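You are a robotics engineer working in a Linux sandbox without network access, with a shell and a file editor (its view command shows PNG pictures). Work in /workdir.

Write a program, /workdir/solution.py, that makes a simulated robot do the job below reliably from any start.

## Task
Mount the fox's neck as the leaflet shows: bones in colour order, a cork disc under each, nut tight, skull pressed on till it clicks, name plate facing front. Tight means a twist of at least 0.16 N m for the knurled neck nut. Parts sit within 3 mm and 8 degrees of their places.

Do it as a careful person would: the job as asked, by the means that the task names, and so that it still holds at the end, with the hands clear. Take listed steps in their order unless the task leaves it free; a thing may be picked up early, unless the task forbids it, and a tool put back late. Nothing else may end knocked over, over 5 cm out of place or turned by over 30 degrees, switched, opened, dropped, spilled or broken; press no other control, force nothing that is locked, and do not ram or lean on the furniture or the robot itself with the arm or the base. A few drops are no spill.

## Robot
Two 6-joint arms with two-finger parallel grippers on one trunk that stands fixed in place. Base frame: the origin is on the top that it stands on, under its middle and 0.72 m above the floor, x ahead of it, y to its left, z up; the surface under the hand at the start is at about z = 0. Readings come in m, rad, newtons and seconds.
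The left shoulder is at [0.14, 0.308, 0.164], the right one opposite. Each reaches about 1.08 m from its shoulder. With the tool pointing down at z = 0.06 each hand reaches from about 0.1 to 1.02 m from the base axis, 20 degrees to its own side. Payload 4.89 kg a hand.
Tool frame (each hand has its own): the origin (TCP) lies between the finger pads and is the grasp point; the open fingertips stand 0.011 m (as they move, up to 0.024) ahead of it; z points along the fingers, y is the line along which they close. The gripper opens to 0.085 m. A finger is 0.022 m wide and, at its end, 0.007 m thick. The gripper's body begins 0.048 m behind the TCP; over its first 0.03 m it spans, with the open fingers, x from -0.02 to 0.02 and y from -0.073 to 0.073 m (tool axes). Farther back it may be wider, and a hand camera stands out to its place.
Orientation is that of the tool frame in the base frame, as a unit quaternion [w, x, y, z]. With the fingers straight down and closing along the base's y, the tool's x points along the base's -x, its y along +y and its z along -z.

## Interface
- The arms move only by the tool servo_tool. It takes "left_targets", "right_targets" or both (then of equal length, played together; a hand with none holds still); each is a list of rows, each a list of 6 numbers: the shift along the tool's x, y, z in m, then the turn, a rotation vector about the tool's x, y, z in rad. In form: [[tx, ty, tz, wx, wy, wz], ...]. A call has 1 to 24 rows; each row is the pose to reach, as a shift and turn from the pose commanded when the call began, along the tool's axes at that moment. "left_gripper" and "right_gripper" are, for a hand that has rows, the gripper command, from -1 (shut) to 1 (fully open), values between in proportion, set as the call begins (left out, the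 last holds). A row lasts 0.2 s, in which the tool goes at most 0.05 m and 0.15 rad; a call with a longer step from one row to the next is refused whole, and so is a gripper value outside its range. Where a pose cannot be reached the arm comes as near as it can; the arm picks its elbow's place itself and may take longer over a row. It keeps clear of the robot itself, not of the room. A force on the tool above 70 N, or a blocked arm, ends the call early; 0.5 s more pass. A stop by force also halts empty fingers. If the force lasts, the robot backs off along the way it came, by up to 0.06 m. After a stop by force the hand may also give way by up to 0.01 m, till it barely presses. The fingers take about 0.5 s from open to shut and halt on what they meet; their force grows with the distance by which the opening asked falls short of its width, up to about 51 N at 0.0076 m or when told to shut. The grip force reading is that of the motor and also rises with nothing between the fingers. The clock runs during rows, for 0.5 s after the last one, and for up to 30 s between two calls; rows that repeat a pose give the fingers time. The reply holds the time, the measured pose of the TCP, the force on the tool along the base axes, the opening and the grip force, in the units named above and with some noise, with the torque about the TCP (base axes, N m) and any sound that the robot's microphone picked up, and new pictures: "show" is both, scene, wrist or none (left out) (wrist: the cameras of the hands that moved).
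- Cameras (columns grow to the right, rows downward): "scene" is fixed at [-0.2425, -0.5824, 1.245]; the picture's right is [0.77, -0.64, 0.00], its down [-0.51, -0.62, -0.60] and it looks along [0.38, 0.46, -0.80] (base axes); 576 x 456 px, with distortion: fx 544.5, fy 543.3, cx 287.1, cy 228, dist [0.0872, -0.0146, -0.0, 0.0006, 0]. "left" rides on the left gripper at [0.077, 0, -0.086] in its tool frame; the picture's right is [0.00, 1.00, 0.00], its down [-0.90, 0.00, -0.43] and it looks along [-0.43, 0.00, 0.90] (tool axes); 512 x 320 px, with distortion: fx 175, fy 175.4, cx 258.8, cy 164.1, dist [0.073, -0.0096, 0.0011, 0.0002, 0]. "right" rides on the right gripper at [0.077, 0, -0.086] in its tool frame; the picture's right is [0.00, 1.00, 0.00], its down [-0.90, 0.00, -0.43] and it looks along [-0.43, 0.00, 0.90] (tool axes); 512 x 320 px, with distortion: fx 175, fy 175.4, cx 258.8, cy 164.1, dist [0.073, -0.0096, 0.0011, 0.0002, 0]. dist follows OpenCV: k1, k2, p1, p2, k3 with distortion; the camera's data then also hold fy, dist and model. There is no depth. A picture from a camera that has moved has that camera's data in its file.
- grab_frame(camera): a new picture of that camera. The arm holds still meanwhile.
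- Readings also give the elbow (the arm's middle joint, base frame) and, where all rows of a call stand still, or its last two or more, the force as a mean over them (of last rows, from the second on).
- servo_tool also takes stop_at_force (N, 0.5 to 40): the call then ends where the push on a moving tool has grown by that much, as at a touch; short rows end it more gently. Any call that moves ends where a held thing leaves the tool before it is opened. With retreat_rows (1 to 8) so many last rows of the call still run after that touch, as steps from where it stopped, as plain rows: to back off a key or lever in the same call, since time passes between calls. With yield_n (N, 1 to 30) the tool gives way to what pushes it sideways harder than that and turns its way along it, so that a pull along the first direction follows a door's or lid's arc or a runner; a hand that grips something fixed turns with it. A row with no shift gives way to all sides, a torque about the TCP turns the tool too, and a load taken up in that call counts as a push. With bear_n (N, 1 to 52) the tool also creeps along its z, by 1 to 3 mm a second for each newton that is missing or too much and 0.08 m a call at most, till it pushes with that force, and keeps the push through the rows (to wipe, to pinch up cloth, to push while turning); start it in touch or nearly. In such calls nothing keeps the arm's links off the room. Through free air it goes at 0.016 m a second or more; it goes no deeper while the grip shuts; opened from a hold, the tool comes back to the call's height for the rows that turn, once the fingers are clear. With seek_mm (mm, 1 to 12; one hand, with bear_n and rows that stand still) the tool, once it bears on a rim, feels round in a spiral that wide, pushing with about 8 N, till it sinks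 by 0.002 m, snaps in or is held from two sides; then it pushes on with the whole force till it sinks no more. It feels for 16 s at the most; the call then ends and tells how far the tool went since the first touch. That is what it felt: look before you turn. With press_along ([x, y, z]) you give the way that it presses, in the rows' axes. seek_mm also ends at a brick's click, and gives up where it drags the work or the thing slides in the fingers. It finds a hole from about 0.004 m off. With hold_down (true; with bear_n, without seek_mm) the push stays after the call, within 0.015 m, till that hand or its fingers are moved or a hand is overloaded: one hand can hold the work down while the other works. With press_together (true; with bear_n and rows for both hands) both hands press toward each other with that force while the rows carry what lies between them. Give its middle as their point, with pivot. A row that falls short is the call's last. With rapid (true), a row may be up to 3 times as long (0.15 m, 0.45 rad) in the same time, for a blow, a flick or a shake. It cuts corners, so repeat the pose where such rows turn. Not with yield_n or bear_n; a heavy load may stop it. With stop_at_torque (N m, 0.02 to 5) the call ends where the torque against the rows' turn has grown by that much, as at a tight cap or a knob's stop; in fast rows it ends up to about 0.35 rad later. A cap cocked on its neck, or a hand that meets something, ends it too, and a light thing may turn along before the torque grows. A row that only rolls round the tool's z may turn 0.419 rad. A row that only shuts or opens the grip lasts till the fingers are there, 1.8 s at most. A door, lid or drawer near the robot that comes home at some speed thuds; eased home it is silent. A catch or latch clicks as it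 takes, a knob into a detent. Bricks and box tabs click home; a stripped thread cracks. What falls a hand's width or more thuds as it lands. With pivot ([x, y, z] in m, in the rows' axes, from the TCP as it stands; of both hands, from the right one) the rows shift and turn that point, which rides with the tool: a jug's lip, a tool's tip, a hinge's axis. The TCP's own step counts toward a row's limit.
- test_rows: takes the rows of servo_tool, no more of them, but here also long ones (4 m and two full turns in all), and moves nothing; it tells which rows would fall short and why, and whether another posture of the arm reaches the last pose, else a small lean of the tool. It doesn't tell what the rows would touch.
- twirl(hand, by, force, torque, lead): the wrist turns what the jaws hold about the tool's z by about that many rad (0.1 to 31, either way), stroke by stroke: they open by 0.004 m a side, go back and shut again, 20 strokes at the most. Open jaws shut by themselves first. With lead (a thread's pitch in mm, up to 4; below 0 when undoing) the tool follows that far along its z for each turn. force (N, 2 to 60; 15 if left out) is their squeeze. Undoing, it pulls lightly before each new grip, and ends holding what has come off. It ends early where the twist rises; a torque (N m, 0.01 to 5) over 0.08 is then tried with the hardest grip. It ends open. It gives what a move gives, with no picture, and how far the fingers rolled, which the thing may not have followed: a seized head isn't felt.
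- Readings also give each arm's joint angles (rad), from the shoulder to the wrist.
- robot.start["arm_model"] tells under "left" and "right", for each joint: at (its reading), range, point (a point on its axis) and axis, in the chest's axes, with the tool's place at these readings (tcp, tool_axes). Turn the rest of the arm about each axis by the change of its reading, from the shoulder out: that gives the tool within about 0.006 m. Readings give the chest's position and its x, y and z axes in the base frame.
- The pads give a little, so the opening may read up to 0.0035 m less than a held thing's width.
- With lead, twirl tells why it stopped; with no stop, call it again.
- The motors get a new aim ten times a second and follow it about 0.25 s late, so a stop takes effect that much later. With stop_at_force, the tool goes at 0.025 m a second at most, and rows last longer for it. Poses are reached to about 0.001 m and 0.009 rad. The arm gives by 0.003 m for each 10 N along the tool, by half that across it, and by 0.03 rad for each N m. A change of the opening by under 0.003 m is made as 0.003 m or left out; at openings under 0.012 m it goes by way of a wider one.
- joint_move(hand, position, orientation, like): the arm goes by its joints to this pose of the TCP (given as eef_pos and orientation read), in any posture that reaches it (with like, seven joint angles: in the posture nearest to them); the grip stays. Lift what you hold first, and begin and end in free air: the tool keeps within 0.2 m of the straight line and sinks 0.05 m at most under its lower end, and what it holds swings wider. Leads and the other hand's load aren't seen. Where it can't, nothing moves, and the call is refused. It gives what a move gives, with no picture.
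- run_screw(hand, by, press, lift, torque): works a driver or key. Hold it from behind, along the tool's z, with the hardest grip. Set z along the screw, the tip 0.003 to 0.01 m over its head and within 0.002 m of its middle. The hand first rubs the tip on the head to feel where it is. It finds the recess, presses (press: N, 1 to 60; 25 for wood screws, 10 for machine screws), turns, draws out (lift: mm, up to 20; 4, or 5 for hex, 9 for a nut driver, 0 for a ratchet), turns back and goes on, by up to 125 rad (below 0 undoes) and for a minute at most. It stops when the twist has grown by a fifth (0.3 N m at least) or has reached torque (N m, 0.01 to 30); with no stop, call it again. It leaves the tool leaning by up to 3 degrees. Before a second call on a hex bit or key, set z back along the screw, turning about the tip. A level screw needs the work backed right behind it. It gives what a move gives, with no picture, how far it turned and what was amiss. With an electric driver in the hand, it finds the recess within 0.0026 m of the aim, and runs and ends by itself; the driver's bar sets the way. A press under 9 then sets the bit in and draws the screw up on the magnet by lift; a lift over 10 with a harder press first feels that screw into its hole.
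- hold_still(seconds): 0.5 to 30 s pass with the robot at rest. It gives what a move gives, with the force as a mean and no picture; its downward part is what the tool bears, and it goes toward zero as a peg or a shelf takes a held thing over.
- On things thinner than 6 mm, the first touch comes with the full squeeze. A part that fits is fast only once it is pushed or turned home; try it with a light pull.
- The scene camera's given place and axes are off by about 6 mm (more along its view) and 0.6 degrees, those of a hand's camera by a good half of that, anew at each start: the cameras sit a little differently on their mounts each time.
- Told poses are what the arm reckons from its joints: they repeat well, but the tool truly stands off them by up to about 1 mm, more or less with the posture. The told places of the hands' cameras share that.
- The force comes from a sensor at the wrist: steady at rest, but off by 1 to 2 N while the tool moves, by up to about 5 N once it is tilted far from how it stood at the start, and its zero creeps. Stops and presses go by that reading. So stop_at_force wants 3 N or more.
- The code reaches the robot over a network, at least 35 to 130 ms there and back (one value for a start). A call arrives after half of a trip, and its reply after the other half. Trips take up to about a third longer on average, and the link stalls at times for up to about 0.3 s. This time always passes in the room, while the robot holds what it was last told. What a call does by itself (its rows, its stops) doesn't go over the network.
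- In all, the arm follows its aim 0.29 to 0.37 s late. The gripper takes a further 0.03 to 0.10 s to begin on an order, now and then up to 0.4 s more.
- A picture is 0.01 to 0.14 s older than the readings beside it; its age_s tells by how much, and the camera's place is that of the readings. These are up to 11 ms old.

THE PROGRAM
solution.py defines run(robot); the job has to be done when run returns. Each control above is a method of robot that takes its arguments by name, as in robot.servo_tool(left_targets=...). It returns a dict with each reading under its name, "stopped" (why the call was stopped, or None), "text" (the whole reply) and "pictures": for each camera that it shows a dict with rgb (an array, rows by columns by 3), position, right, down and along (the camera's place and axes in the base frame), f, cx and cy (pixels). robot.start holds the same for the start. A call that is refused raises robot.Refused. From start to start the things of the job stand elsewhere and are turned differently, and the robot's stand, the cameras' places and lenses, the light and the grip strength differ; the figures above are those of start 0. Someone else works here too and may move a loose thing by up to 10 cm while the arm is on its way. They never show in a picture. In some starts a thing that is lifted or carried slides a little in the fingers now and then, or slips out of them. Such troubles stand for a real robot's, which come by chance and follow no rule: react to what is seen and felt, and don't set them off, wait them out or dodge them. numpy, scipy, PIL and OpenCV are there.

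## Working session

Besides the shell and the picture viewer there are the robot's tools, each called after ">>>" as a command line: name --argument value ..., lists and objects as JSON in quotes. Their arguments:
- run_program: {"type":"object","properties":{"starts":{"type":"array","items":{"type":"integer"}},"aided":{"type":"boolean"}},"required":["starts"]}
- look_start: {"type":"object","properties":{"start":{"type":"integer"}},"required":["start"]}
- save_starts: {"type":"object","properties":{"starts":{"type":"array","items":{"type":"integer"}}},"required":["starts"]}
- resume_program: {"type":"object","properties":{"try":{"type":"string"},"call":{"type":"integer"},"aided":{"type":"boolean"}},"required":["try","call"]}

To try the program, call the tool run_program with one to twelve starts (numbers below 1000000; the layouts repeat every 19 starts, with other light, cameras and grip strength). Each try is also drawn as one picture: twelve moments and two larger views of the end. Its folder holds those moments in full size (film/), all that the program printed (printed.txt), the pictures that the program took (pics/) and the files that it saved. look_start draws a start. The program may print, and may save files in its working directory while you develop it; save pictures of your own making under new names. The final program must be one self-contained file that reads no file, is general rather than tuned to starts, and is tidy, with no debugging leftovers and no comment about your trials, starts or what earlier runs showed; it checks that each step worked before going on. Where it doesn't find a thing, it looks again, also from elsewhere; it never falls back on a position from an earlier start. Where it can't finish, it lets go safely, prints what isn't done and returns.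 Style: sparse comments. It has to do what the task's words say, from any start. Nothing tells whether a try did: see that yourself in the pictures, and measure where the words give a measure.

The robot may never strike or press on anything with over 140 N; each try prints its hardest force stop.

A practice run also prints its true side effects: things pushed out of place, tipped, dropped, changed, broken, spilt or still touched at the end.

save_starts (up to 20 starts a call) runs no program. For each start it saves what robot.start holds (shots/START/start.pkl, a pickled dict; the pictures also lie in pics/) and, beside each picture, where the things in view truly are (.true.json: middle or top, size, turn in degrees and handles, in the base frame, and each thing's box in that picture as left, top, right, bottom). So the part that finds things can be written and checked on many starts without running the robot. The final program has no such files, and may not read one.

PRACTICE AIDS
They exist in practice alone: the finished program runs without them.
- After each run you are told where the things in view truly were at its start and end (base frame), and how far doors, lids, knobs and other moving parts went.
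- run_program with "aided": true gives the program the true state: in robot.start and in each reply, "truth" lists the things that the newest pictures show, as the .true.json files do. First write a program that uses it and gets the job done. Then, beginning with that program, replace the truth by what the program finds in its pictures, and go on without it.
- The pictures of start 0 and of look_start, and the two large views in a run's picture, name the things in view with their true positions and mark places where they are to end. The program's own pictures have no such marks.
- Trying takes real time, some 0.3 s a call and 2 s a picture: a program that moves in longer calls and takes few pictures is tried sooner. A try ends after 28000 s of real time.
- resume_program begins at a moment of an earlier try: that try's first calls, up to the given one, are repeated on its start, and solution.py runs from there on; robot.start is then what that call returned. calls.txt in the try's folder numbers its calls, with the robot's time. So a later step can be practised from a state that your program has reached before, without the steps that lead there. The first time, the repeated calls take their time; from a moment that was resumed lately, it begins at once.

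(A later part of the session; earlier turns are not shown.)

```bash
cd /workdir && ls && wc -l src/*.py && cat build.sh && cat src/a_base.py src/a_debug.py src/b_parts.py
```

```text
body.py
build.sh
crop.py
dev.py
dev2.py
dev3.py
e.py
fing.py
geo.py
geofit.py
kin.py
layouts.py
lg.sh
lib0.py
lib1.py
lib2.py
lib3.py
mock.py
pics
refcal.pkl
refcal.py
refcal2.pkl
runs
shots
show.py
skullfit.py
solution.py
src
src_016
st.py
start0
sub.py
t.py
t2.py
t3.py
t4.py
v
   92 src/a_base.py
   21 src/a_debug.py
  191 src/b_parts.py
  167 src/c_view.py
  236 src/d_sight.py
  143 src/e_linkage.py
  181 src/f_arm.py
  166 src/g_scene.py
  411 src/h_job.py
 1608 total
#!/bin/bash
cd /workdir
if [ "$1" = final ]; then cat src/*.py | grep -v '#dbg' > solution.py; else cat src/*.py > solution.py; fi
python3 -c "import ast;ast.parse(open('solution.py').read())" && wc -l solution.py
"""Mounts the fox's neck: collar, name plate, eight discs and bones, nut, skull."""
import copy
import itertools

import cv2
import numpy as np
from scipy.spatial.transform import Rotation

MM = 0.001
UP = np.array([0.0, 0.0, 1.0])


class Trouble(Exception):
    """A step did not work out; it may be tried again."""


class Missed(Trouble):
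    """The plinth may not be where it was measured."""


def rot(v):
    return cv2.Rodrigues(np.array(v, float))[0]


def rotvec(R):
    v = np.array([R[2, 1] - R[1, 2], R[0, 2] - R[2, 0], R[1, 0] - R[0, 1]]) / 2
    if np.trace(R) < -0.9:
        return cv2.Rodrigues(np.ascontiguousarray(R))[0].ravel()
    return v / np.sinc(np.arctan2(norm(v), (np.trace(R) - 1) / 2) / np.pi)


def norm(v):
    return np.linalg.norm(v, axis=-1)


def wrap(a):
    return (a + np.pi) % (2 * np.pi) - np.pi


def pose(p=(0, 0, 0), R=np.eye(3)):
    T = np.eye(4)
    T[:3, :3], T[:3, 3] = R, p
    return T


def flat(x, y, z, yaw=0.0):
    return pose((x, y, z), rot((0, 0, yaw)))


def inv(T):
    return pose(-T[:3, :3].T @ T[:3, 3], T[:3, :3].T)


def put(T, points):
    return np.asarray(points, float) @ T[:3, :3].T + T[:3, 3]


def moved(T, shift):
    return pose(shift) @ T


def nudged(T, d, about=np.zeros(3)):
    """T shifted by d[:3] and turned by d[3:] about a point, all in its own axes."""
    return T @ pose(about + d[:3], rot(d[3:6])) @ pose(-about)


def blend(A, B, share):
    return pose(A[:3, 3] + share * (B[:3, 3] - A[:3, 3]),
                A[:3, :3] @ rot(share * rotvec(A[:3, :3].T @ B[:3, :3])))


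def gap(A, B):
    """Distance and angle between two poses."""
    return norm(A[:3, 3] - B[:3, 3]), norm(rotvec(A[:3, :3].T @ B[:3, :3]))


def covers(T, half, points):
    """Whether points lie over a rectangle."""
    return (np.abs(put(inv(T), points)[..., :2]) < half).all(-1)


def yaw_of(T):
    return np.arctan2(T[1, 0], T[0, 0])


def level_frame(T, point):
    """The level frame at a point of a posed thing."""
    return flat(*put(T, point), yaw_of(T))


def lean_of(T):
    return np.arccos(np.clip(T[2, 2], -1, 1))
import pickle, time  #dbg
np.set_printoptions(precision=1, suppress=True, linewidth=200)  #dbg
LOG = []  #dbg
def note(*a):  #dbg
    with open('log.txt', 'a') as f: print(*a, file=f)  #dbg
def keep_view(arm, picture):  #dbg
    LOG.append(0); last = {k: v for k, v in arm.cell.reply.items() if k not in ('pictures', 'arm_model')}  #dbg
    state = dict(mount=arm.mount, colour=arm.board_colour, part=arm.part and arm.part.name, in_hand=arm.in_hand, plinth=arm.plinth)  #dbg
    pickle.dump(dict(pic=picture, hand=arm.side, last=last, truth=None, **state), open('v%03d.pkl' % len(LOG), 'wb'))  #dbg
    note('   view v%03d' % len(LOG))  #dbg
def trace(arm, poses, options):  #dbg
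    o = arm.cell.reply; T = arm.pose  #dbg
    extra = [l[:230] for l in o['text'].split('\n') if not l.startswith(('left', 'right', 'chest', 'time_s'))]  #dbg
    opt = {k: v for k, v in options.items() if 'targets' not in k and 'gripper' not in k}  #dbg
    note('%6.1f' % o['time_s'], arm.side[0], len(poses), 'P' if arm.part else 'T', (arm.part_pose if arm.part else T)[:3, 3] * 1e3, 'e', (T[:3, 3] - poses[-1][:3, 3]) * 1e3 if poses else '', 'F', arm.force, 'w %.1f' % (arm.reading('gripper_width') * 1e3), *opt.values(), *extra)  #dbg
def side_look(job):  #dbg
    try: job.left.travel(job.scene.plinth @ flat(*ROD_FOOT, 0.7) @ camera_at((0.13, 0, 0.215), 0, 1.0), OPEN); job.left.look()  #dbg
    except Trouble as e: note('side look', e)  #dbg
def keep_state(job, number):  #dbg
    pack = lambda things: [(t.part.name, t.T) for t in things]; s = job.scene  #dbg
    pickle.dump(dict(board=s.board, plinth=s.plinth, loose=pack(s.loose), stands=pack(s.stands), mounted=pack(s.mounted), time=job.reply['time_s'], arms=[dict(mount=a.mount, board_colour=a.board_colour, plinth=a.plinth, aim=a.aim, opening=a.opening) for a in job.arms]), open('state%02d.pkl' % number, 'wb'))  #dbg


# Shapes of the things, as unions of convex solids.

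def ring(radius, z, count=24):
    a = np.arange(count) * 2 * np.pi / count
    return np.c_[radius * np.cos(a), radius * np.sin(a), np.full(count, z)]


def drum(*sections):
    return np.concatenate([ring(radius, z) for radius, z in sections])


def oblong(x, y, z, centre=(0, 0)):
    return np.array([[x, y, z], [-x, y, z], [-x, -y, z], [x, -y, z]]) + [*centre, 0]


def block(x, y, z0, z1, centre=(0, 0)):
    return np.r_[oblong(x, y, z0, centre), oblong(x, y, z1, centre)]


def egg(centre, radii, turn=0.0):
    ball = drum(*[(np.cos(a), np.sin(a)) for a in np.radians(range(-90, 91, 30))])[::2]
    return (ball * radii) @ rot((0, 0, turn)).T + centre


def tubes(path, radius):
    return [np.r_[egg(a, radius), egg(b, radius)] for a, b in zip(path, path[1:])]


def mirrored(solids):
    return solids + [solid * [1, -1, 1] for solid in solids]


class Part:
    """A kind of thing. Its sizes are given in mm, from the lower end of its hole.

    grip is the point between the pads, low the height of the fingers' lowest point, and period
    the turn after which it looks the same (0 if it is round). Once dropped, it may rest with any
    of downs pointing down; its first few solids, the core, are then pinched across one of axes.
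    """

    def __init__(self, name, solids, hue, saturation, width=0, grip=(0, 0, 0), low=1.2, period=2 * np.pi, hole=0,
                 downs=(), core=1, axes=(2,)):
        self.name, self.hue, self.saturation, self.period = name, np.radians(hue), saturation, period
        self.width, self.grip, self.low, self.hole = width * MM, np.array(grip) * MM, low * MM, hole * MM
        self.set_solids([solid * MM for solid in solids])
        self.core, self.axes = np.concatenate(self.solids[:core]), axes
        self.rests = [np.eye(4)] + [self.resting(rot((0, np.arctan2(np.hypot(x, y), -z), 0)) @ rot((0, 0, -np.arctan2(y, x))))
                                    for x, y, z in downs]

    def set_solids(self, solids):
        self.solids, self.points = solids, np.concatenate(solids)
        self.height = self.points[:, 2].max()
        self.radius = norm(self.points[:, :2]).max()

    def resting(self, R):
        """Its pose when it is turned by R and rests on the ground, over the origin."""
        return pose(-np.r_[(R @ self.grip)[:2], (self.points @ R[2]).min()], R)

    def lying(self, rest):
        """This kind of thing in a resting pose, as a kind of its own."""
        other = copy.copy(self)
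        other.set_solids([put(rest, solid) for solid in self.solids])
        other.grip = put(rest, self.grip)
        if abs(rest[2, 2]) < 0.99:
            other.period, other.hole = 2 * np.pi, 0
        return other

    def likeness(self, view):
        """How much each pixel looks like this thing, up to 1."""
        hue = np.clip(2 - np.abs(wrap(view.hue - self.hue)) / (0.12 if 0.2 < self.hue < 1 else 0.2), 0, 1)
        strong = np.clip((view.saturation / self.saturation - 0.37) / 0.28, 0, 1)
        return hue * strong * np.clip((view.rgb.max(2) / view.level - 0.2) / 0.15, 0, 1)

    def contrast(self, view):
        """An image that is high on this thing and falls off evenly across its outline."""
        c = chroma(view.rgb) * np.exp(-1j * self.hue)
        return np.maximum(c.real - np.abs(c.imag), 0).astype(np.float32)

    def colour_fit(self, rgb):
        hue = wrap(np.angle(chroma(rgb)) - self.hue) / (0.19 if 0.2 < self.hue < 1 else 0.3)
        saturation = np.log((1.001 - rgb.min() / rgb.max()) / self.saturation) / 0.38
        return 1 / (1 + hue ** 4 + saturation ** 4)


class Pale(Part):
    def likeness(self, view):
        return np.clip(np.log(self.contrast(view) / view.level + 0.01) / 0.55, -0.6, 1.5)

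    def contrast(self, view):
        return view.rgb.min(2)

    def colour_fit(self, rgb):
        return 1 / (1 + ((1 - rgb.min() / rgb.max()) / 0.3) ** 4)


class Dark(Part):
    """Black, with a label in the given colour."""

    def label(self, view):
        return Part.likeness(self, view)

    def likeness(self, view):
        return np.maximum(np.clip((0.6 - view.rgb.max(2) / view.level) / 0.35, 0, 1), self.label(view))

    def contrast(self, view):
        return -view.rgb[..., 2] - 0.5 * view.rgb[..., 0]

    def colour_fit(self, rgb):
        return float(rgb.min() > 0.7 * rgb.max() or rgb[0] > rgb[1] > rgb[2])


class Slate(Part):
    def likeness(self, view):
        return np.clip(view.saturation * np.cos(view.hue - self.hue) / self.saturation, -0.3, 1.5)

    def contrast(self, view):
        return -view.rgb[..., 0]

    def colour_fit(self, rgb):
        return float(rgb[2] > rgb[0])


def chroma(rgb):
    """A colour as a complex number whose angle is its hue."""
    return rgb @ (np.array([2, -1, -1]) / 6 ** 0.5 + np.array([0, 1j, -1j]) / 2 ** 0.5)


def bone(colour, hue, saturation, length, width, wing=(4.3, 9.0, 3.7), sweep=0.11):
    body = drum((9.6, 0), (10.4, 1.1), (10.4, 15.9), (9.6, 17))
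    spine = egg(((length + 5.5) / 2, 0, 8.5), ((length - 26.5) / 2, 2.1, 4.6))
    side = [egg((-1.2, width / 2 - 0.3 - wing[1], 8.5), wing, sweep), egg((12.7, 8.35, 8.5), (3.5, 2.6, 6.5))]
    side += tubes([(4, 8, 8.5), (12, 8.3, 8.5), (17.3, 5.2, 8.5), (20.1, 0, 8.5)], 2.2)
    return Part(colour + ' bone', [body, spine] + mirrored(side), hue, saturation, width, (-2, 0, 8.5), hole=7.8,
                downs=[(-0.87, 0.5, 0)], core=None, axes=(0,))


def skull_solids():
    cuts = [ring(1, 0, 16)[:, [2, 0, 1]] * (0, y, z) + (x, 0, middle)
            for x, y, middle, z in [(30.8, 15.7, 29.3, 12.8), (66.5, 10.4, 26, 11.5), (110.1, 6.4, 20.2, 4)]]
    arch = [(12.8, 21.7, 22.3), (24.3, 34.2, 23.8), (38.6, 34.4, 23.2), (54.3, 27.6, 23.1), (65.2, 12.5, 22.8)]
    return [egg((10.6, 0, 28.9), (26.6, 21.6, 16.6)), np.r_[cuts[0], cuts[1]], np.r_[cuts[1], cuts[2]],
            drum((6, 0), (6, 14))] + mirrored(tubes(arch, 2.5))


BONES = [bone('purple', -95, 0.5, 66, 38), bone('blue', -132, 0.65, 57, 42), bone('teal', -176, 0.6, 51, 44),
         bone('green', 122, 0.46, 47, 44), bone('yellow', 51, 0.66, 45, 42), bone('orange', 23, 0.69, 43, 40),
         bone('red', 1, 0.6, 52, 36), bone('pink', -32, 0.38, 36, 56, (7.1, 11.5, 3.7), 0.16)]
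COLLAR = Part('collar', [drum((20, 0), (20, 8), (12, 18))], 22, 0.44, 40, (0, 0, 5), period=0, hole=10.5,
              downs=[(0, 0, 1), (1, 0, 0), (10, 0, 8)])
DISC = Part('cork disc', [drum((12, 0), (12, 4))], 32, 0.39, 24, (0, 0, 2), low=-3.5, period=0, hole=11, downs=[(1, 0, 0)])
NUT = Part('nut', [drum((13, 5), (13, 13)), drum((6, 0), (6, 5))], 41, 0.57, 26, (0, 0, 9), low=2.4, period=0, hole=6,
           downs=[(0, 0, 1), (1, 0, 0), (5, 0, -7)])
PLATE = Dark('name plate', [block(28, 2.5, 0, 29)], 47, 0.55, 5, (12, 0, 22), low=15.6, period=np.pi,
             downs=[(0, -1, 0)], axes=(2, 1, 0))
PLATE_TOP = Dark('name plate', [block(28, 2.5, 9, 29)], 47, 0.55, period=np.pi)
LABEL = np.array([(x, 2.5, z) for x in (-25, 25) for z in (12, 27)]) * MM
HOLDER = Part('holder', [block(35.5, 10.7, -5, 8.2, (0.8, -0.3))], 31, 0.4)
SKULL = Pale('skull', skull_solids(), 0, 0, 42, (1, 0, 29), low=17.6,
             downs=[(1, 5, 9), (1, -5, 9), (1, 5, -8), (1, -5, -8)], axes=(0,))
PLINTH = Slate('plinth', [block(60, 100, -24, 0)], -138, 0.15, period=np.pi)

BOARD_HALF = np.array([0.16, 0.45])
BOARD_TOP = 0.009
PLINTH_HALF = np.array([0.06, 0.1])
PLINTH_HEIGHT = 0.024
# What a thing waits on: how high it holds the thing above the board, and its shape.
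STANDS = {DISC: (0.009, [block(0.009, 0.009, -0.009, 0), block(0.004, 0.004, 0, 0.012)]),
          PLATE: (0.005, HOLDER.solids), SKULL: (0.003, [block(0.042, 0.02, -0.003, 0.012, (0.06, 0))])}
# On the plinth, from the middle of its top; its front is toward -x.
ROD_FOOT = np.array([0.010, -0.030, 0.0])
ROD_LENGTH = 0.209
SQUARE_LENGTH = 0.1815
SOCKET_DEPTH = 0.011
SLOT_FLOOR = np.array([-0.044, 0.0, -0.009])
SLOT_FRAME = oblong(0.0075, 0.0345, 0, SLOT_FLOOR[:2])
SLOT_MOUTH = oblong(0.0029, 0.02875, 0, SLOT_FLOOR[:2])


def fingertip(width):
    """How far the fingertips stand ahead of the TCP at an opening."""
    return np.sqrt(0.0575 ** 2 - (width / 2 - 0.0056) ** 2) - 0.033


def hand_solids(width):
    end, y = fingertip(width), width / 2
    return [block(0.02, 0.04, -0.08, -0.055)] + mirrored([
        block(0.0105, 0.0035, end - 0.0375, end - 0.0005, (0, y + 0.0035)),
        np.r_[oblong(0.0075, 0.006, end - 0.006, (0, y + 0.008)), oblong(0.01, 0.008, end - 0.036, (0, y + 0.01))],
        np.r_[oblong(0.016, 0.016, end - 0.042, (0, y + 0.019)), oblong(0.018, 0.025, -0.085, (0, 0.034))]])
```

```bash
cd /workdir && cat src/c_view.py src/d_sight.py
```

```text
# Pictures and the fitting of shapes to them.

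class View:
    """One picture of a hand camera, with the tool's pose and opening at that moment."""

    def __init__(self, picture, tool, width):
        u, _, v = np.linalg.svd(np.array([picture['right'], picture['down'], picture['along']], float).T)
        self.told = pose(picture['position'], u @ v)
        self.f = np.array([picture['f'], picture.get('fy', picture['f'])])
        self.c = np.array([picture['cx'], picture['cy']])
        self.dist = np.array(picture.get('dist', np.zeros(5)), float)
        self.raw = np.asarray(picture['rgb'], np.float32) / 255
        self.tool, self.width = tool, width
        self.correct(np.eye(4), np.full(3, 0.4))

    def correct(self, mount, board_colour, scene=None):
        """Applies the camera's offset on its mount, and takes the board's colour for grey."""
        self.T = self.told @ mount
        self.free = 1 - cv2.dilate(self.silhouette(self.tool, hand_solids(self.width)), np.ones((5, 5), np.uint8))
        self.level = float(np.mean(board_colour))
        self.rgb = (self.raw * self.level / board_colour).astype(np.float32)
        if scene and scene.plinth is not None:
            self.rgb /= self.local_tint(scene)
        self.warmth = self.rgb[..., 0] - self.rgb[..., 2]
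        soft = cv2.GaussianBlur(self.rgb, (0, 0), 0.6)
        self.hue = np.angle(chroma(soft))
        self.saturation = 1 - (soft.min(2) + 0.01) / (soft.max(2) + 0.01)
        return self

    def local_tint(self, scene):
        """The light's colour across the picture, from the bare parts of the board."""
        uv = np.indices(self.free.shape)[::-1, 2::4, 2::4].transpose(1, 2, 0)
        bare = (self.free[2::4, 2::4] * covers(scene.board, BOARD_HALF - 0.012, self.at_height(uv, BOARD_TOP))
                * ~covers(scene.plinth, PLINTH_HALF + 0.02, self.at_height(uv, scene.plinth[2, 3])))
        shade = np.log(cv2.resize(self.rgb, bare.shape[::-1], interpolation=cv2.INTER_AREA) + 0.01)
        shade -= shade.mean(2, keepdims=True)
        tint, blur = 0, 0.04 * self.f[0] / self.T[2, 3] / 4
        for tolerance in (0.25, 0.12):
            weight = bare / (1 + (norm(shade - tint) / tolerance) ** 4)
            tint = cv2.GaussianBlur(shade * weight[..., None], (0, 0), blur)
            tint /= cv2.GaussianBlur(weight, (0, 0), blur)[..., None] + 0.03
        return np.exp(cv2.resize(tint, self.free.shape[::-1]))

    def project(self, points):
        q = put(inv(self.T), points)
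        depth = np.maximum(q[..., 2], 1e-3)
        x, y = q[..., 0] / depth, q[..., 1] / depth
        k1, k2, p1, p2, k3 = self.dist
        r2 = np.minimum(x * x + y * y, 4.0)
        g = 1 + r2 * (k1 + r2 * (k2 + r2 * k3))
        return np.stack([x * g + 2 * p1 * x * y + p2 * (r2 + 2 * x * x),
                         y * g + p1 * (r2 + 2 * y * y) + 2 * p2 * x * y], -1) * self.f + self.c

    def shows(self, uv, margin=4):
        """Which pixels lie in the picture and are not hidden by the hand."""
        h, w = self.raw.shape[:2]
        ok = ((uv >= margin) & (uv <= np.array([w - 1, h - 1]) - margin)).all(-1)
        u, v = np.round(uv[ok]).astype(int).T
        ok[ok] = self.free[v, u] > 0
        return ok

    def at_height(self, uv, z):
        """The points at a height that pixels show."""
        ray = np.insert((uv - self.c) / self.f, 2, 1, -1)
        for _ in range(6):
            ray[..., :2] += (uv - self.project(put(self.T, ray))) / self.f / (0.85 + 0.15 * norm(ray)[..., None] ** 2)
        way = ray @ self.T[:3, :3].T
        return self.T[:3, 3] + way * (z - self.T[2, 3]) / np.minimum(way[..., 2:], -0.01)

    def silhouette(self, T, solids, corner=(0, 0), shape=None):
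        mask = np.zeros(shape or self.raw.shape[:2], np.uint8)
        for solid in solids:
            uv = self.project(put(T, solid)) - corner
            cv2.fillConvexPoly(mask, np.round(uv[hull(uv)] * 16).astype(np.int32), 1, shift=4)
        return mask


def sample(image, uv, how=cv2.INTER_LINEAR):
    uv = np.asarray(uv, np.float32)
    return cv2.remap(image.astype(np.float32, copy=False), uv[..., 0], uv[..., 1], how, borderMode=cv2.BORDER_CONSTANT)


def hull(uv):
    return cv2.convexHull(np.asarray(uv, np.float32), returnPoints=False).ravel()


def within(polygon, uv, margin=0.0):
    """Which points lie in a convex polygon (in the order that hull gives), grown by margin."""
    d = np.roll(polygon, -1, 0) - polygon
    n = np.c_[d[:, 1], -d[:, 0]] / np.maximum(norm(d), 1e-9)[:, None]
    return (uv @ n.T - (polygon * n).sum(1) < margin).all(1)


def outline(view, T, solids):
    """Points along the outline of a union of convex solids, and its direction at each."""
    pixels = [view.project(put(T, solid)) for solid in solids]
    orders = [hull(uv) for uv in pixels]
    points, ways = [], []
    for i, (solid, uv, order) in enumerate(zip(solids, pixels, orders)):
        lengths = norm(uv[np.roll(order, -1)] - uv[order])
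        ends = np.r_[0, np.cumsum(lengths)]
        s = np.arange(0.75, min(ends[-1], 3000), 1.5)
        k = np.searchsorted(ends, s, 'right') - 1
        way = (solid[np.roll(order, -1)] - solid[order])[k]
        point = solid[order][k] + way * ((s - ends[k]) / lengths[k])[:, None]
        at = view.project(put(T, point))
        keep = view.shows(at)
        for j in set(range(len(solids))) - {i}:
            keep &= ~within(pixels[j][orders[j]], at, 1.0)
        points.append(point[keep])
        ways.append(way[keep])
    return np.concatenate(points), np.concatenate(ways)


def edge_set(view, image, lines, placed, x, weight=1.0):
    """Input for fit: lines on a thing whose pose under the parameters x is placed(x)."""
    points, ways = lines
    uv = view.project(put(placed(x), points))
    d = view.project(put(placed(x), points + 0.01 * ways)) - uv
    normal = np.c_[d[:, 1], -d[:, 0]] / np.maximum(norm(d), 1e-9)[:, None]
    return image, uv, normal, weight, lambda y: view.project(put(placed(y), points))


def seek_edges(image, uv, normal, reach):
    """Along each normal, the offset at which the image falls most steeply, and by how much."""
    s = np.arange(-reach - 1.5, reach + 1.6, 0.5)
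    profile = sample(image, uv[:, None] + normal[:, None] * s[:, None], cv2.INTER_CUBIC)
    fall, s = profile[:, :-3] - profile[:, 3:], s[:-3] + 0.75
    k = 1 + np.argmax((fall * np.exp(-0.5 * (s / reach) ** 2))[:, 1:-1], 1)
    a, b, c = (fall[np.arange(len(k)), k + i] for i in (-1, 0, 1))
    offset = s[k] + 0.5 * np.clip(0.5 * (c - a) / np.maximum(2 * b - a - c, 1e-6), -1, 1)
    return offset, np.maximum(b, 0)


def fit(edges, spread, reaches, start=None):
    """Robust fit of parameters to image edges.

    edges(x) lists the edge sets; spread is each parameter's prior deviation from zero.
    Returns the parameters and the share of the points that lie on an edge.
    """
    spread = np.array(spread, float)
    x = np.zeros(len(spread)) if start is None else np.array(start, float)
    free = np.flatnonzero(spread)
    share = 0.0
    for reach in reaches:
        J, r, w = [], [], []
        for image, uv, normal, weight, project in edges(x):
            if len(uv) < 3:
                continue
            offset, strength = seek_edges(image, uv, normal, reach)
            steps = [project(x + 1e-3 * spread * (np.arange(len(x)) == i)) - uv for i in free]
            J.append(np.array([(step * normal).sum(1) / 1e-3 for step in steps]).T)
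            r.append(offset)
            w.append(weight * np.minimum(strength / max(np.percentile(strength, 70), 0.02), 1) ** 2)
        if not r:
            return x, 0.0
        J, r, w = np.concatenate(J), np.concatenate(r), np.concatenate(w)
        d = np.zeros(len(free))
        for scale in (reach, reach / 2, reach / 3, reach / 4):
            k = w / (1 + ((r - J @ d) / max(scale, 0.4)) ** 2) ** 2
            d = np.linalg.solve((J.T * k) @ J + np.eye(len(free)), (J.T * k) @ r - x[free] / spread[free])
        x[free] += d * spread[free]
        share = np.mean((np.abs(r - J @ d) < 0.8) & (w > 0.1 * w.max()))
    return x, share



# Finding things.

SEARCH_STEP = 0.002


def grid(frame, half, z, step=SEARCH_STEP):
    x, y = (np.arange(-h, h + step / 2, step) for h in half)
    return put(frame, np.stack(np.meshgrid(x, y, [z - frame[2, 3]], indexing='ij'), -1)[:, :, 0])


def find_board(views):
    """The board's pose, from its wooden rim."""
    step, size = 0.004, np.array([0.55, 0.75])
    points = grid(flat(0.4, 0, 0), size, BOARD_TOP, step)
    ridge = np.zeros(points.shape[:2], np.float32)
    for view in views:
        warm = sample(view.warmth * view.free, view.project(points))
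        ridge = np.maximum(ridge, np.clip(cv2.morphologyEx(warm, cv2.MORPH_TOPHAT, np.ones((7, 7))) / 0.1, 0, 1))
    ridge = cv2.GaussianBlur(ridge, (0, 0), 1)
    best = (0, None)
    for yaw in np.radians(np.arange(-30, 30.1, 1)):
        corners = put(flat(0, 0, 0, yaw), oblong(*(BOARD_HALF - 0.005), 0))[:, 1::-1] / step
        half = np.ceil(corners.max(0)).astype(int) + 1
        rim = np.zeros(2 * half[::-1] + 1, np.float32)
        cv2.polylines(rim, [np.round(corners + half).astype(np.int32)], True, 1.0)
        _, score, _, (j, i) = cv2.minMaxLoc(cv2.matchTemplate(ridge, rim / rim.sum(), cv2.TM_CCORR))
        if score > best[0]:
            best = score, flat(*points[i + half[1], j + half[0]], yaw)
    return best[1] if best[0] > 0.35 else None


def board_colour(views, board):
    points = grid(board, BOARD_HALF - 0.02, BOARD_TOP, 0.005)
    pixels = np.concatenate([sample(v.raw, v.project(points))[v.shows(v.project(points))] for v in views])
    grey = pixels.mean(1) + 1e-3
    return np.median(pixels / grey[:, None], 0) * np.median(grey)


def stencil(view, part, T, corner, shape):
    """Masks of a part's surface and of a band around it, in a window of the picture."""
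    inside = view.silhouette(T, part.solids, corner, shape)
    band = cv2.dilate(inside, np.ones((7, 7), np.uint8)) - inside
    if part.hole:
        inside &= 1 - view.silhouette(T, [ring(0.6 * part.hole, part.height * (T[2, 2] > 0), 8)], corner, shape)
    return inside, band


def in_sight(view, part, T):
    return view.shows(view.project(put(T, part.points[::3]))).mean()


def match(view, part, T):
    """How well a part at a pose explains the picture, up to about 1."""
    inside, band = (mask & view.free > 0 for mask in stencil(view, part, T, (0, 0), None))
    if not inside.any() or not band.any():
        return 0.0
    likeness = part.likeness(view)
    return part.colour_fit(np.median(view.rgb[inside], 0) + 1e-4) * (likeness[inside].mean() - likeness[band].mean())


def refine(views, part, T, spread, reaches=(3, 2, 1.5, 1.5)):
    """The pose near T at which a part's outline fits best, and how sure that sighting is."""
    images, frame = [part.contrast(view) for view in views], level_frame(T, part.grip)

    def placed(x):
        return nudged(frame, x) @ inv(frame) @ T

    def edges(x):
        return [edge_set(v, image, outline(v, placed(x), part.solids), placed, x) for v, image in zip(views, images)]

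    x, share = fit(edges, spread, reaches)
    return placed(x), np.sqrt(share * np.clip(np.mean([match(view, part, placed(x)) for view in views]), 0, 1))


def slide(views, part, T, reaches=(3, 2, 1.5, 1.5)):
    """Like refine, for a part that keeps its height and lean."""
    return refine(views, part, T, [0.003, 0.003, 0, 0, 0, 0.12 if part.period or abs(T[2, 2]) < 0.99 else 0], reaches)


def best_turn(view, part, likeness, centre):
    """The flat pose near a point at which a part's silhouette covers most of its colour."""
    middle = UP * part.points[:, 2].mean()
    uv = view.project(centre + middle)
    sweep = view.project(centre + drum((part.radius, part.points[:, 2].min()), (part.radius, part.height)))
    size = int(np.abs(sweep - uv).max()) + 4
    slack = size * (3 if part.period == 0 else 5) // 10
    if size > 200:
        return 0, None
    window = cv2.getRectSubPix(np.pad(likeness, 1).astype(np.float32), (2 * (size + slack) + 1,) * 2, tuple(uv + 1))
    best = (-1, None)
    for yaw in np.arange(0, part.period or 0.1, np.pi / 15):
        inside, band = stencil(view, part, flat(*centre, yaw), uv - size, (2 * size + 1,) * 2)
        kernel = (inside / max(inside.sum(), 1) - band / max(band.sum(), 1)).astype(np.float32)
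        _, score, _, spot = cv2.minMaxLoc(cv2.matchTemplate(window, kernel, cv2.TM_CCORR))
        if score > best[0]:
            best = score, flat(*(view.at_height(uv + spot - slack, (centre + middle)[2]) - middle), yaw)
    return best


def search(view, part, places, allowed, count):
    """Flat poses on a grid of places at which the part is seen, with their scores."""
    likeness = part.likeness(view) * view.free
    core = max(np.ptp(part.solids[0], axis=0)[:2].min() / SEARCH_STEP, 8)
    plan = sample(likeness, view.project(places + UP * part.points[:, 2].mean()))
    heat = (cv2.GaussianBlur(plan, (0, 0), core / 3.5) - 0.7 * cv2.GaussianBlur(plan, (0, 0), core)) * allowed
    found = []
    for _ in range(count):
        _, top, _, (j, i) = cv2.minMaxLoc(heat)
        if top < 0.15:
            break
        cv2.circle(heat, (j, i), int(1.3 * core), 0, -1)
        score, T = best_turn(view, part, likeness, places[i, j])
        if score > 0.2 and norm(T[:3, 3] - places[i, j]) > 0.006:
            score, T = best_turn(view, part, likeness, T[:3, 3])
        if score < 0.2 or any(gap(T, other)[0] < 0.005 for _, other in found):
            continue
        T, score = slide([view], part, T)
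        found.append((score * min(1, 1.5 * in_sight(view, part, T)), T))
    return found


def best_first(found):
    return sorted(found, key=lambda f: -f[0])


def locate(views, part, places, count, allowed=True):
    """Like search, best first, and each sighting is weighed by all the views that ought to show it."""
    sightings = [search(view, part, places, allowed, count) for view in views]
    weighed = []
    for score, T in itertools.chain(*sightings):
        votes = [max([0] + [s for s, U in seen if gap(T, U)[0] < 0.012])
                 for view, seen in zip(views, sightings) if in_sight(view, part, T) > 0.9]
        weighed.append((0.6 * score + 0.4 * np.mean(votes or [0]), T))
    found = []
    for score, T in best_first(weighed):
        if all(gap(T, U)[0] > 0.018 for _, U in found):
            found.append((score, T))
    return found


def slot_in_front(views, plinth):
    """The plinth's pose, turned so that the brass frame of its slot is at the front."""
    def brass(T):
        return sum(view.warmth[view.silhouette(T, [SLOT_FRAME]) > 0].sum() for view in views)

    return max(plinth, plinth @ flat(0, 0, 0, np.pi), key=brass)


def label_seen(views, T):
    """How clearly the name plate at a pose shows its label: from -1 to 1, and 0 if it faces away."""
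    total, area = 0.0, 30.0
    for view in views:
        if put(inv(T), view.T[:3, 3])[1] > 0.02:
            mask = view.silhouette(T, [LABEL]) & view.free > 0
            total, area = total + (2 * PLATE.label(view)[mask] - 1).sum(), area + mask.sum()
    return total / area


def plate_way_round(views, T, likely):
    """Of the poses that give the plate the same outline, the one that fits its label and a likely pose."""
    middle = UP * PLATE.height / 2
    twins = [T @ pose(middle, np.diag(signs)) @ pose(-middle) for signs in ((1, 1, 1), (-1, -1, 1), (1, -1, -1), (-1, 1, -1))]
    note('label', np.array([100 * label_seen(views, U) for U in twins]))  #dbg
    return max(twins, key=lambda U: label_seen(views, U) - 0.05 * gap(U, likely)[1])


def finger_lines():
    """The sharp edges of the fully open pads, in the tool's frame."""
    points, ways = [], []
    for side in (1, -1):
        for a, b, count in [((8, 42.6, 10.7), (-8, 42.6, 10.7), 12), ((-10.2, 42.6, 5), (-10.2, 42.6, -24), 30),
                            ((-10.2, 43.6, -26.3), (-10.2, 46.1, -26.3), 4)]:
            a, b = np.array([a, b]) * [MM, side * MM, MM]
            points.append(np.linspace(a, b, count))
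            ways.append(np.tile((a - b) * side, (count, 1)))
    return np.concatenate(points), np.concatenate(ways)


def through(view, mount, T):
    """The pose at which T would appear if the camera sat on its mount with another offset."""
    return view.T @ inv(view.told @ nudged(np.eye(4), mount)) @ T


def rough_mount(views):
    """The camera's shift on its mount, from where the open fingers appear."""
    def fall(shift):
        _, uv, normal, _, _ = edge_set(views[0], None, finger_lines(),
                                       lambda x: through(views[0], x, views[0].tool), shift)
        both = np.array([uv - 1.5 * normal, uv + 1.5 * normal])
        return sum(np.clip(np.diff(sample(grey, both), axis=0), -0.1, 0.15).sum() for grey in greys)

    greys = [view.rgb.mean(2) for view in views]
    across, along = np.arange(-6, 6.1, 1.5) * MM, np.arange(-10, 10.1, 2.5) * MM
    return max((np.r_[shift, 0, 0, 0] for shift in itertools.product(across, across, along)), key=fall)


def plinth_edges(view, placed, x, rod=False):
    def edges(image, solid):
        return edge_set(view, image, outline(view, placed(x), [solid]), placed, x)

    sets = [edges(view.warmth, SLOT_FRAME), edges(-view.warmth, SLOT_MOUTH)]
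    if rod:
        points, ways = outline(view, placed(x), [block(0.0035, 0.0035, 0.12, SQUARE_LENGTH, ROD_FOOT[:2])])
        upright = np.abs(ways[:, 2]) > 0.01
        sets.append(edge_set(view, -view.rgb.mean(2), (points[upright], ways[upright]), placed, x, 0.5))
    return sets


def calibrate(views, close_views, mount, plinth):
    """Fits the camera's offset to the fingers, and with it the plinth to its slot and rod."""
    def edges(x, rod):
        sets = []
        for view in views + close_views:
            sets.append(edge_set(view, -view.rgb.mean(2), finger_lines(),
                                 lambda y, v=view: through(v, y[:6], v.tool), x, 0.5))
            if plinth is not None:
                sets += plinth_edges(view, lambda y, v=view: through(v, y[:6], nudged(plinth, y[6:])), x,
                                     rod and view in close_views)
        return sets

    spread = [0.004, 0.004, 0.005, 0.006, 0.006, 0.006, 0.005, 0.005, 0.0005, 0, 0, 0.03]
    x, _ = fit(lambda x: edges(x, False), spread, (3, 3, 2, 2), np.r_[mount, np.zeros(6)])
    x, share = fit(lambda x: edges(x, True), spread, (4, 3, 2, 1.5, 1.5), x)
    return x[:6], None if plinth is None else nudged(plinth, x[6:]), share


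def sight_slot(views, plinth):
    """The plinth's pose as these views show it at the slot."""
    def placed(x):
        return nudged(plinth, x, SLOT_FLOOR)

    x, share = fit(lambda x: [edges for view in views for edges in plinth_edges(view, placed, x)],
                   [0.002, 0.002, 0, 0, 0, 0.01], (3, 2, 1.5, 1.5))
    return placed(x), share
```

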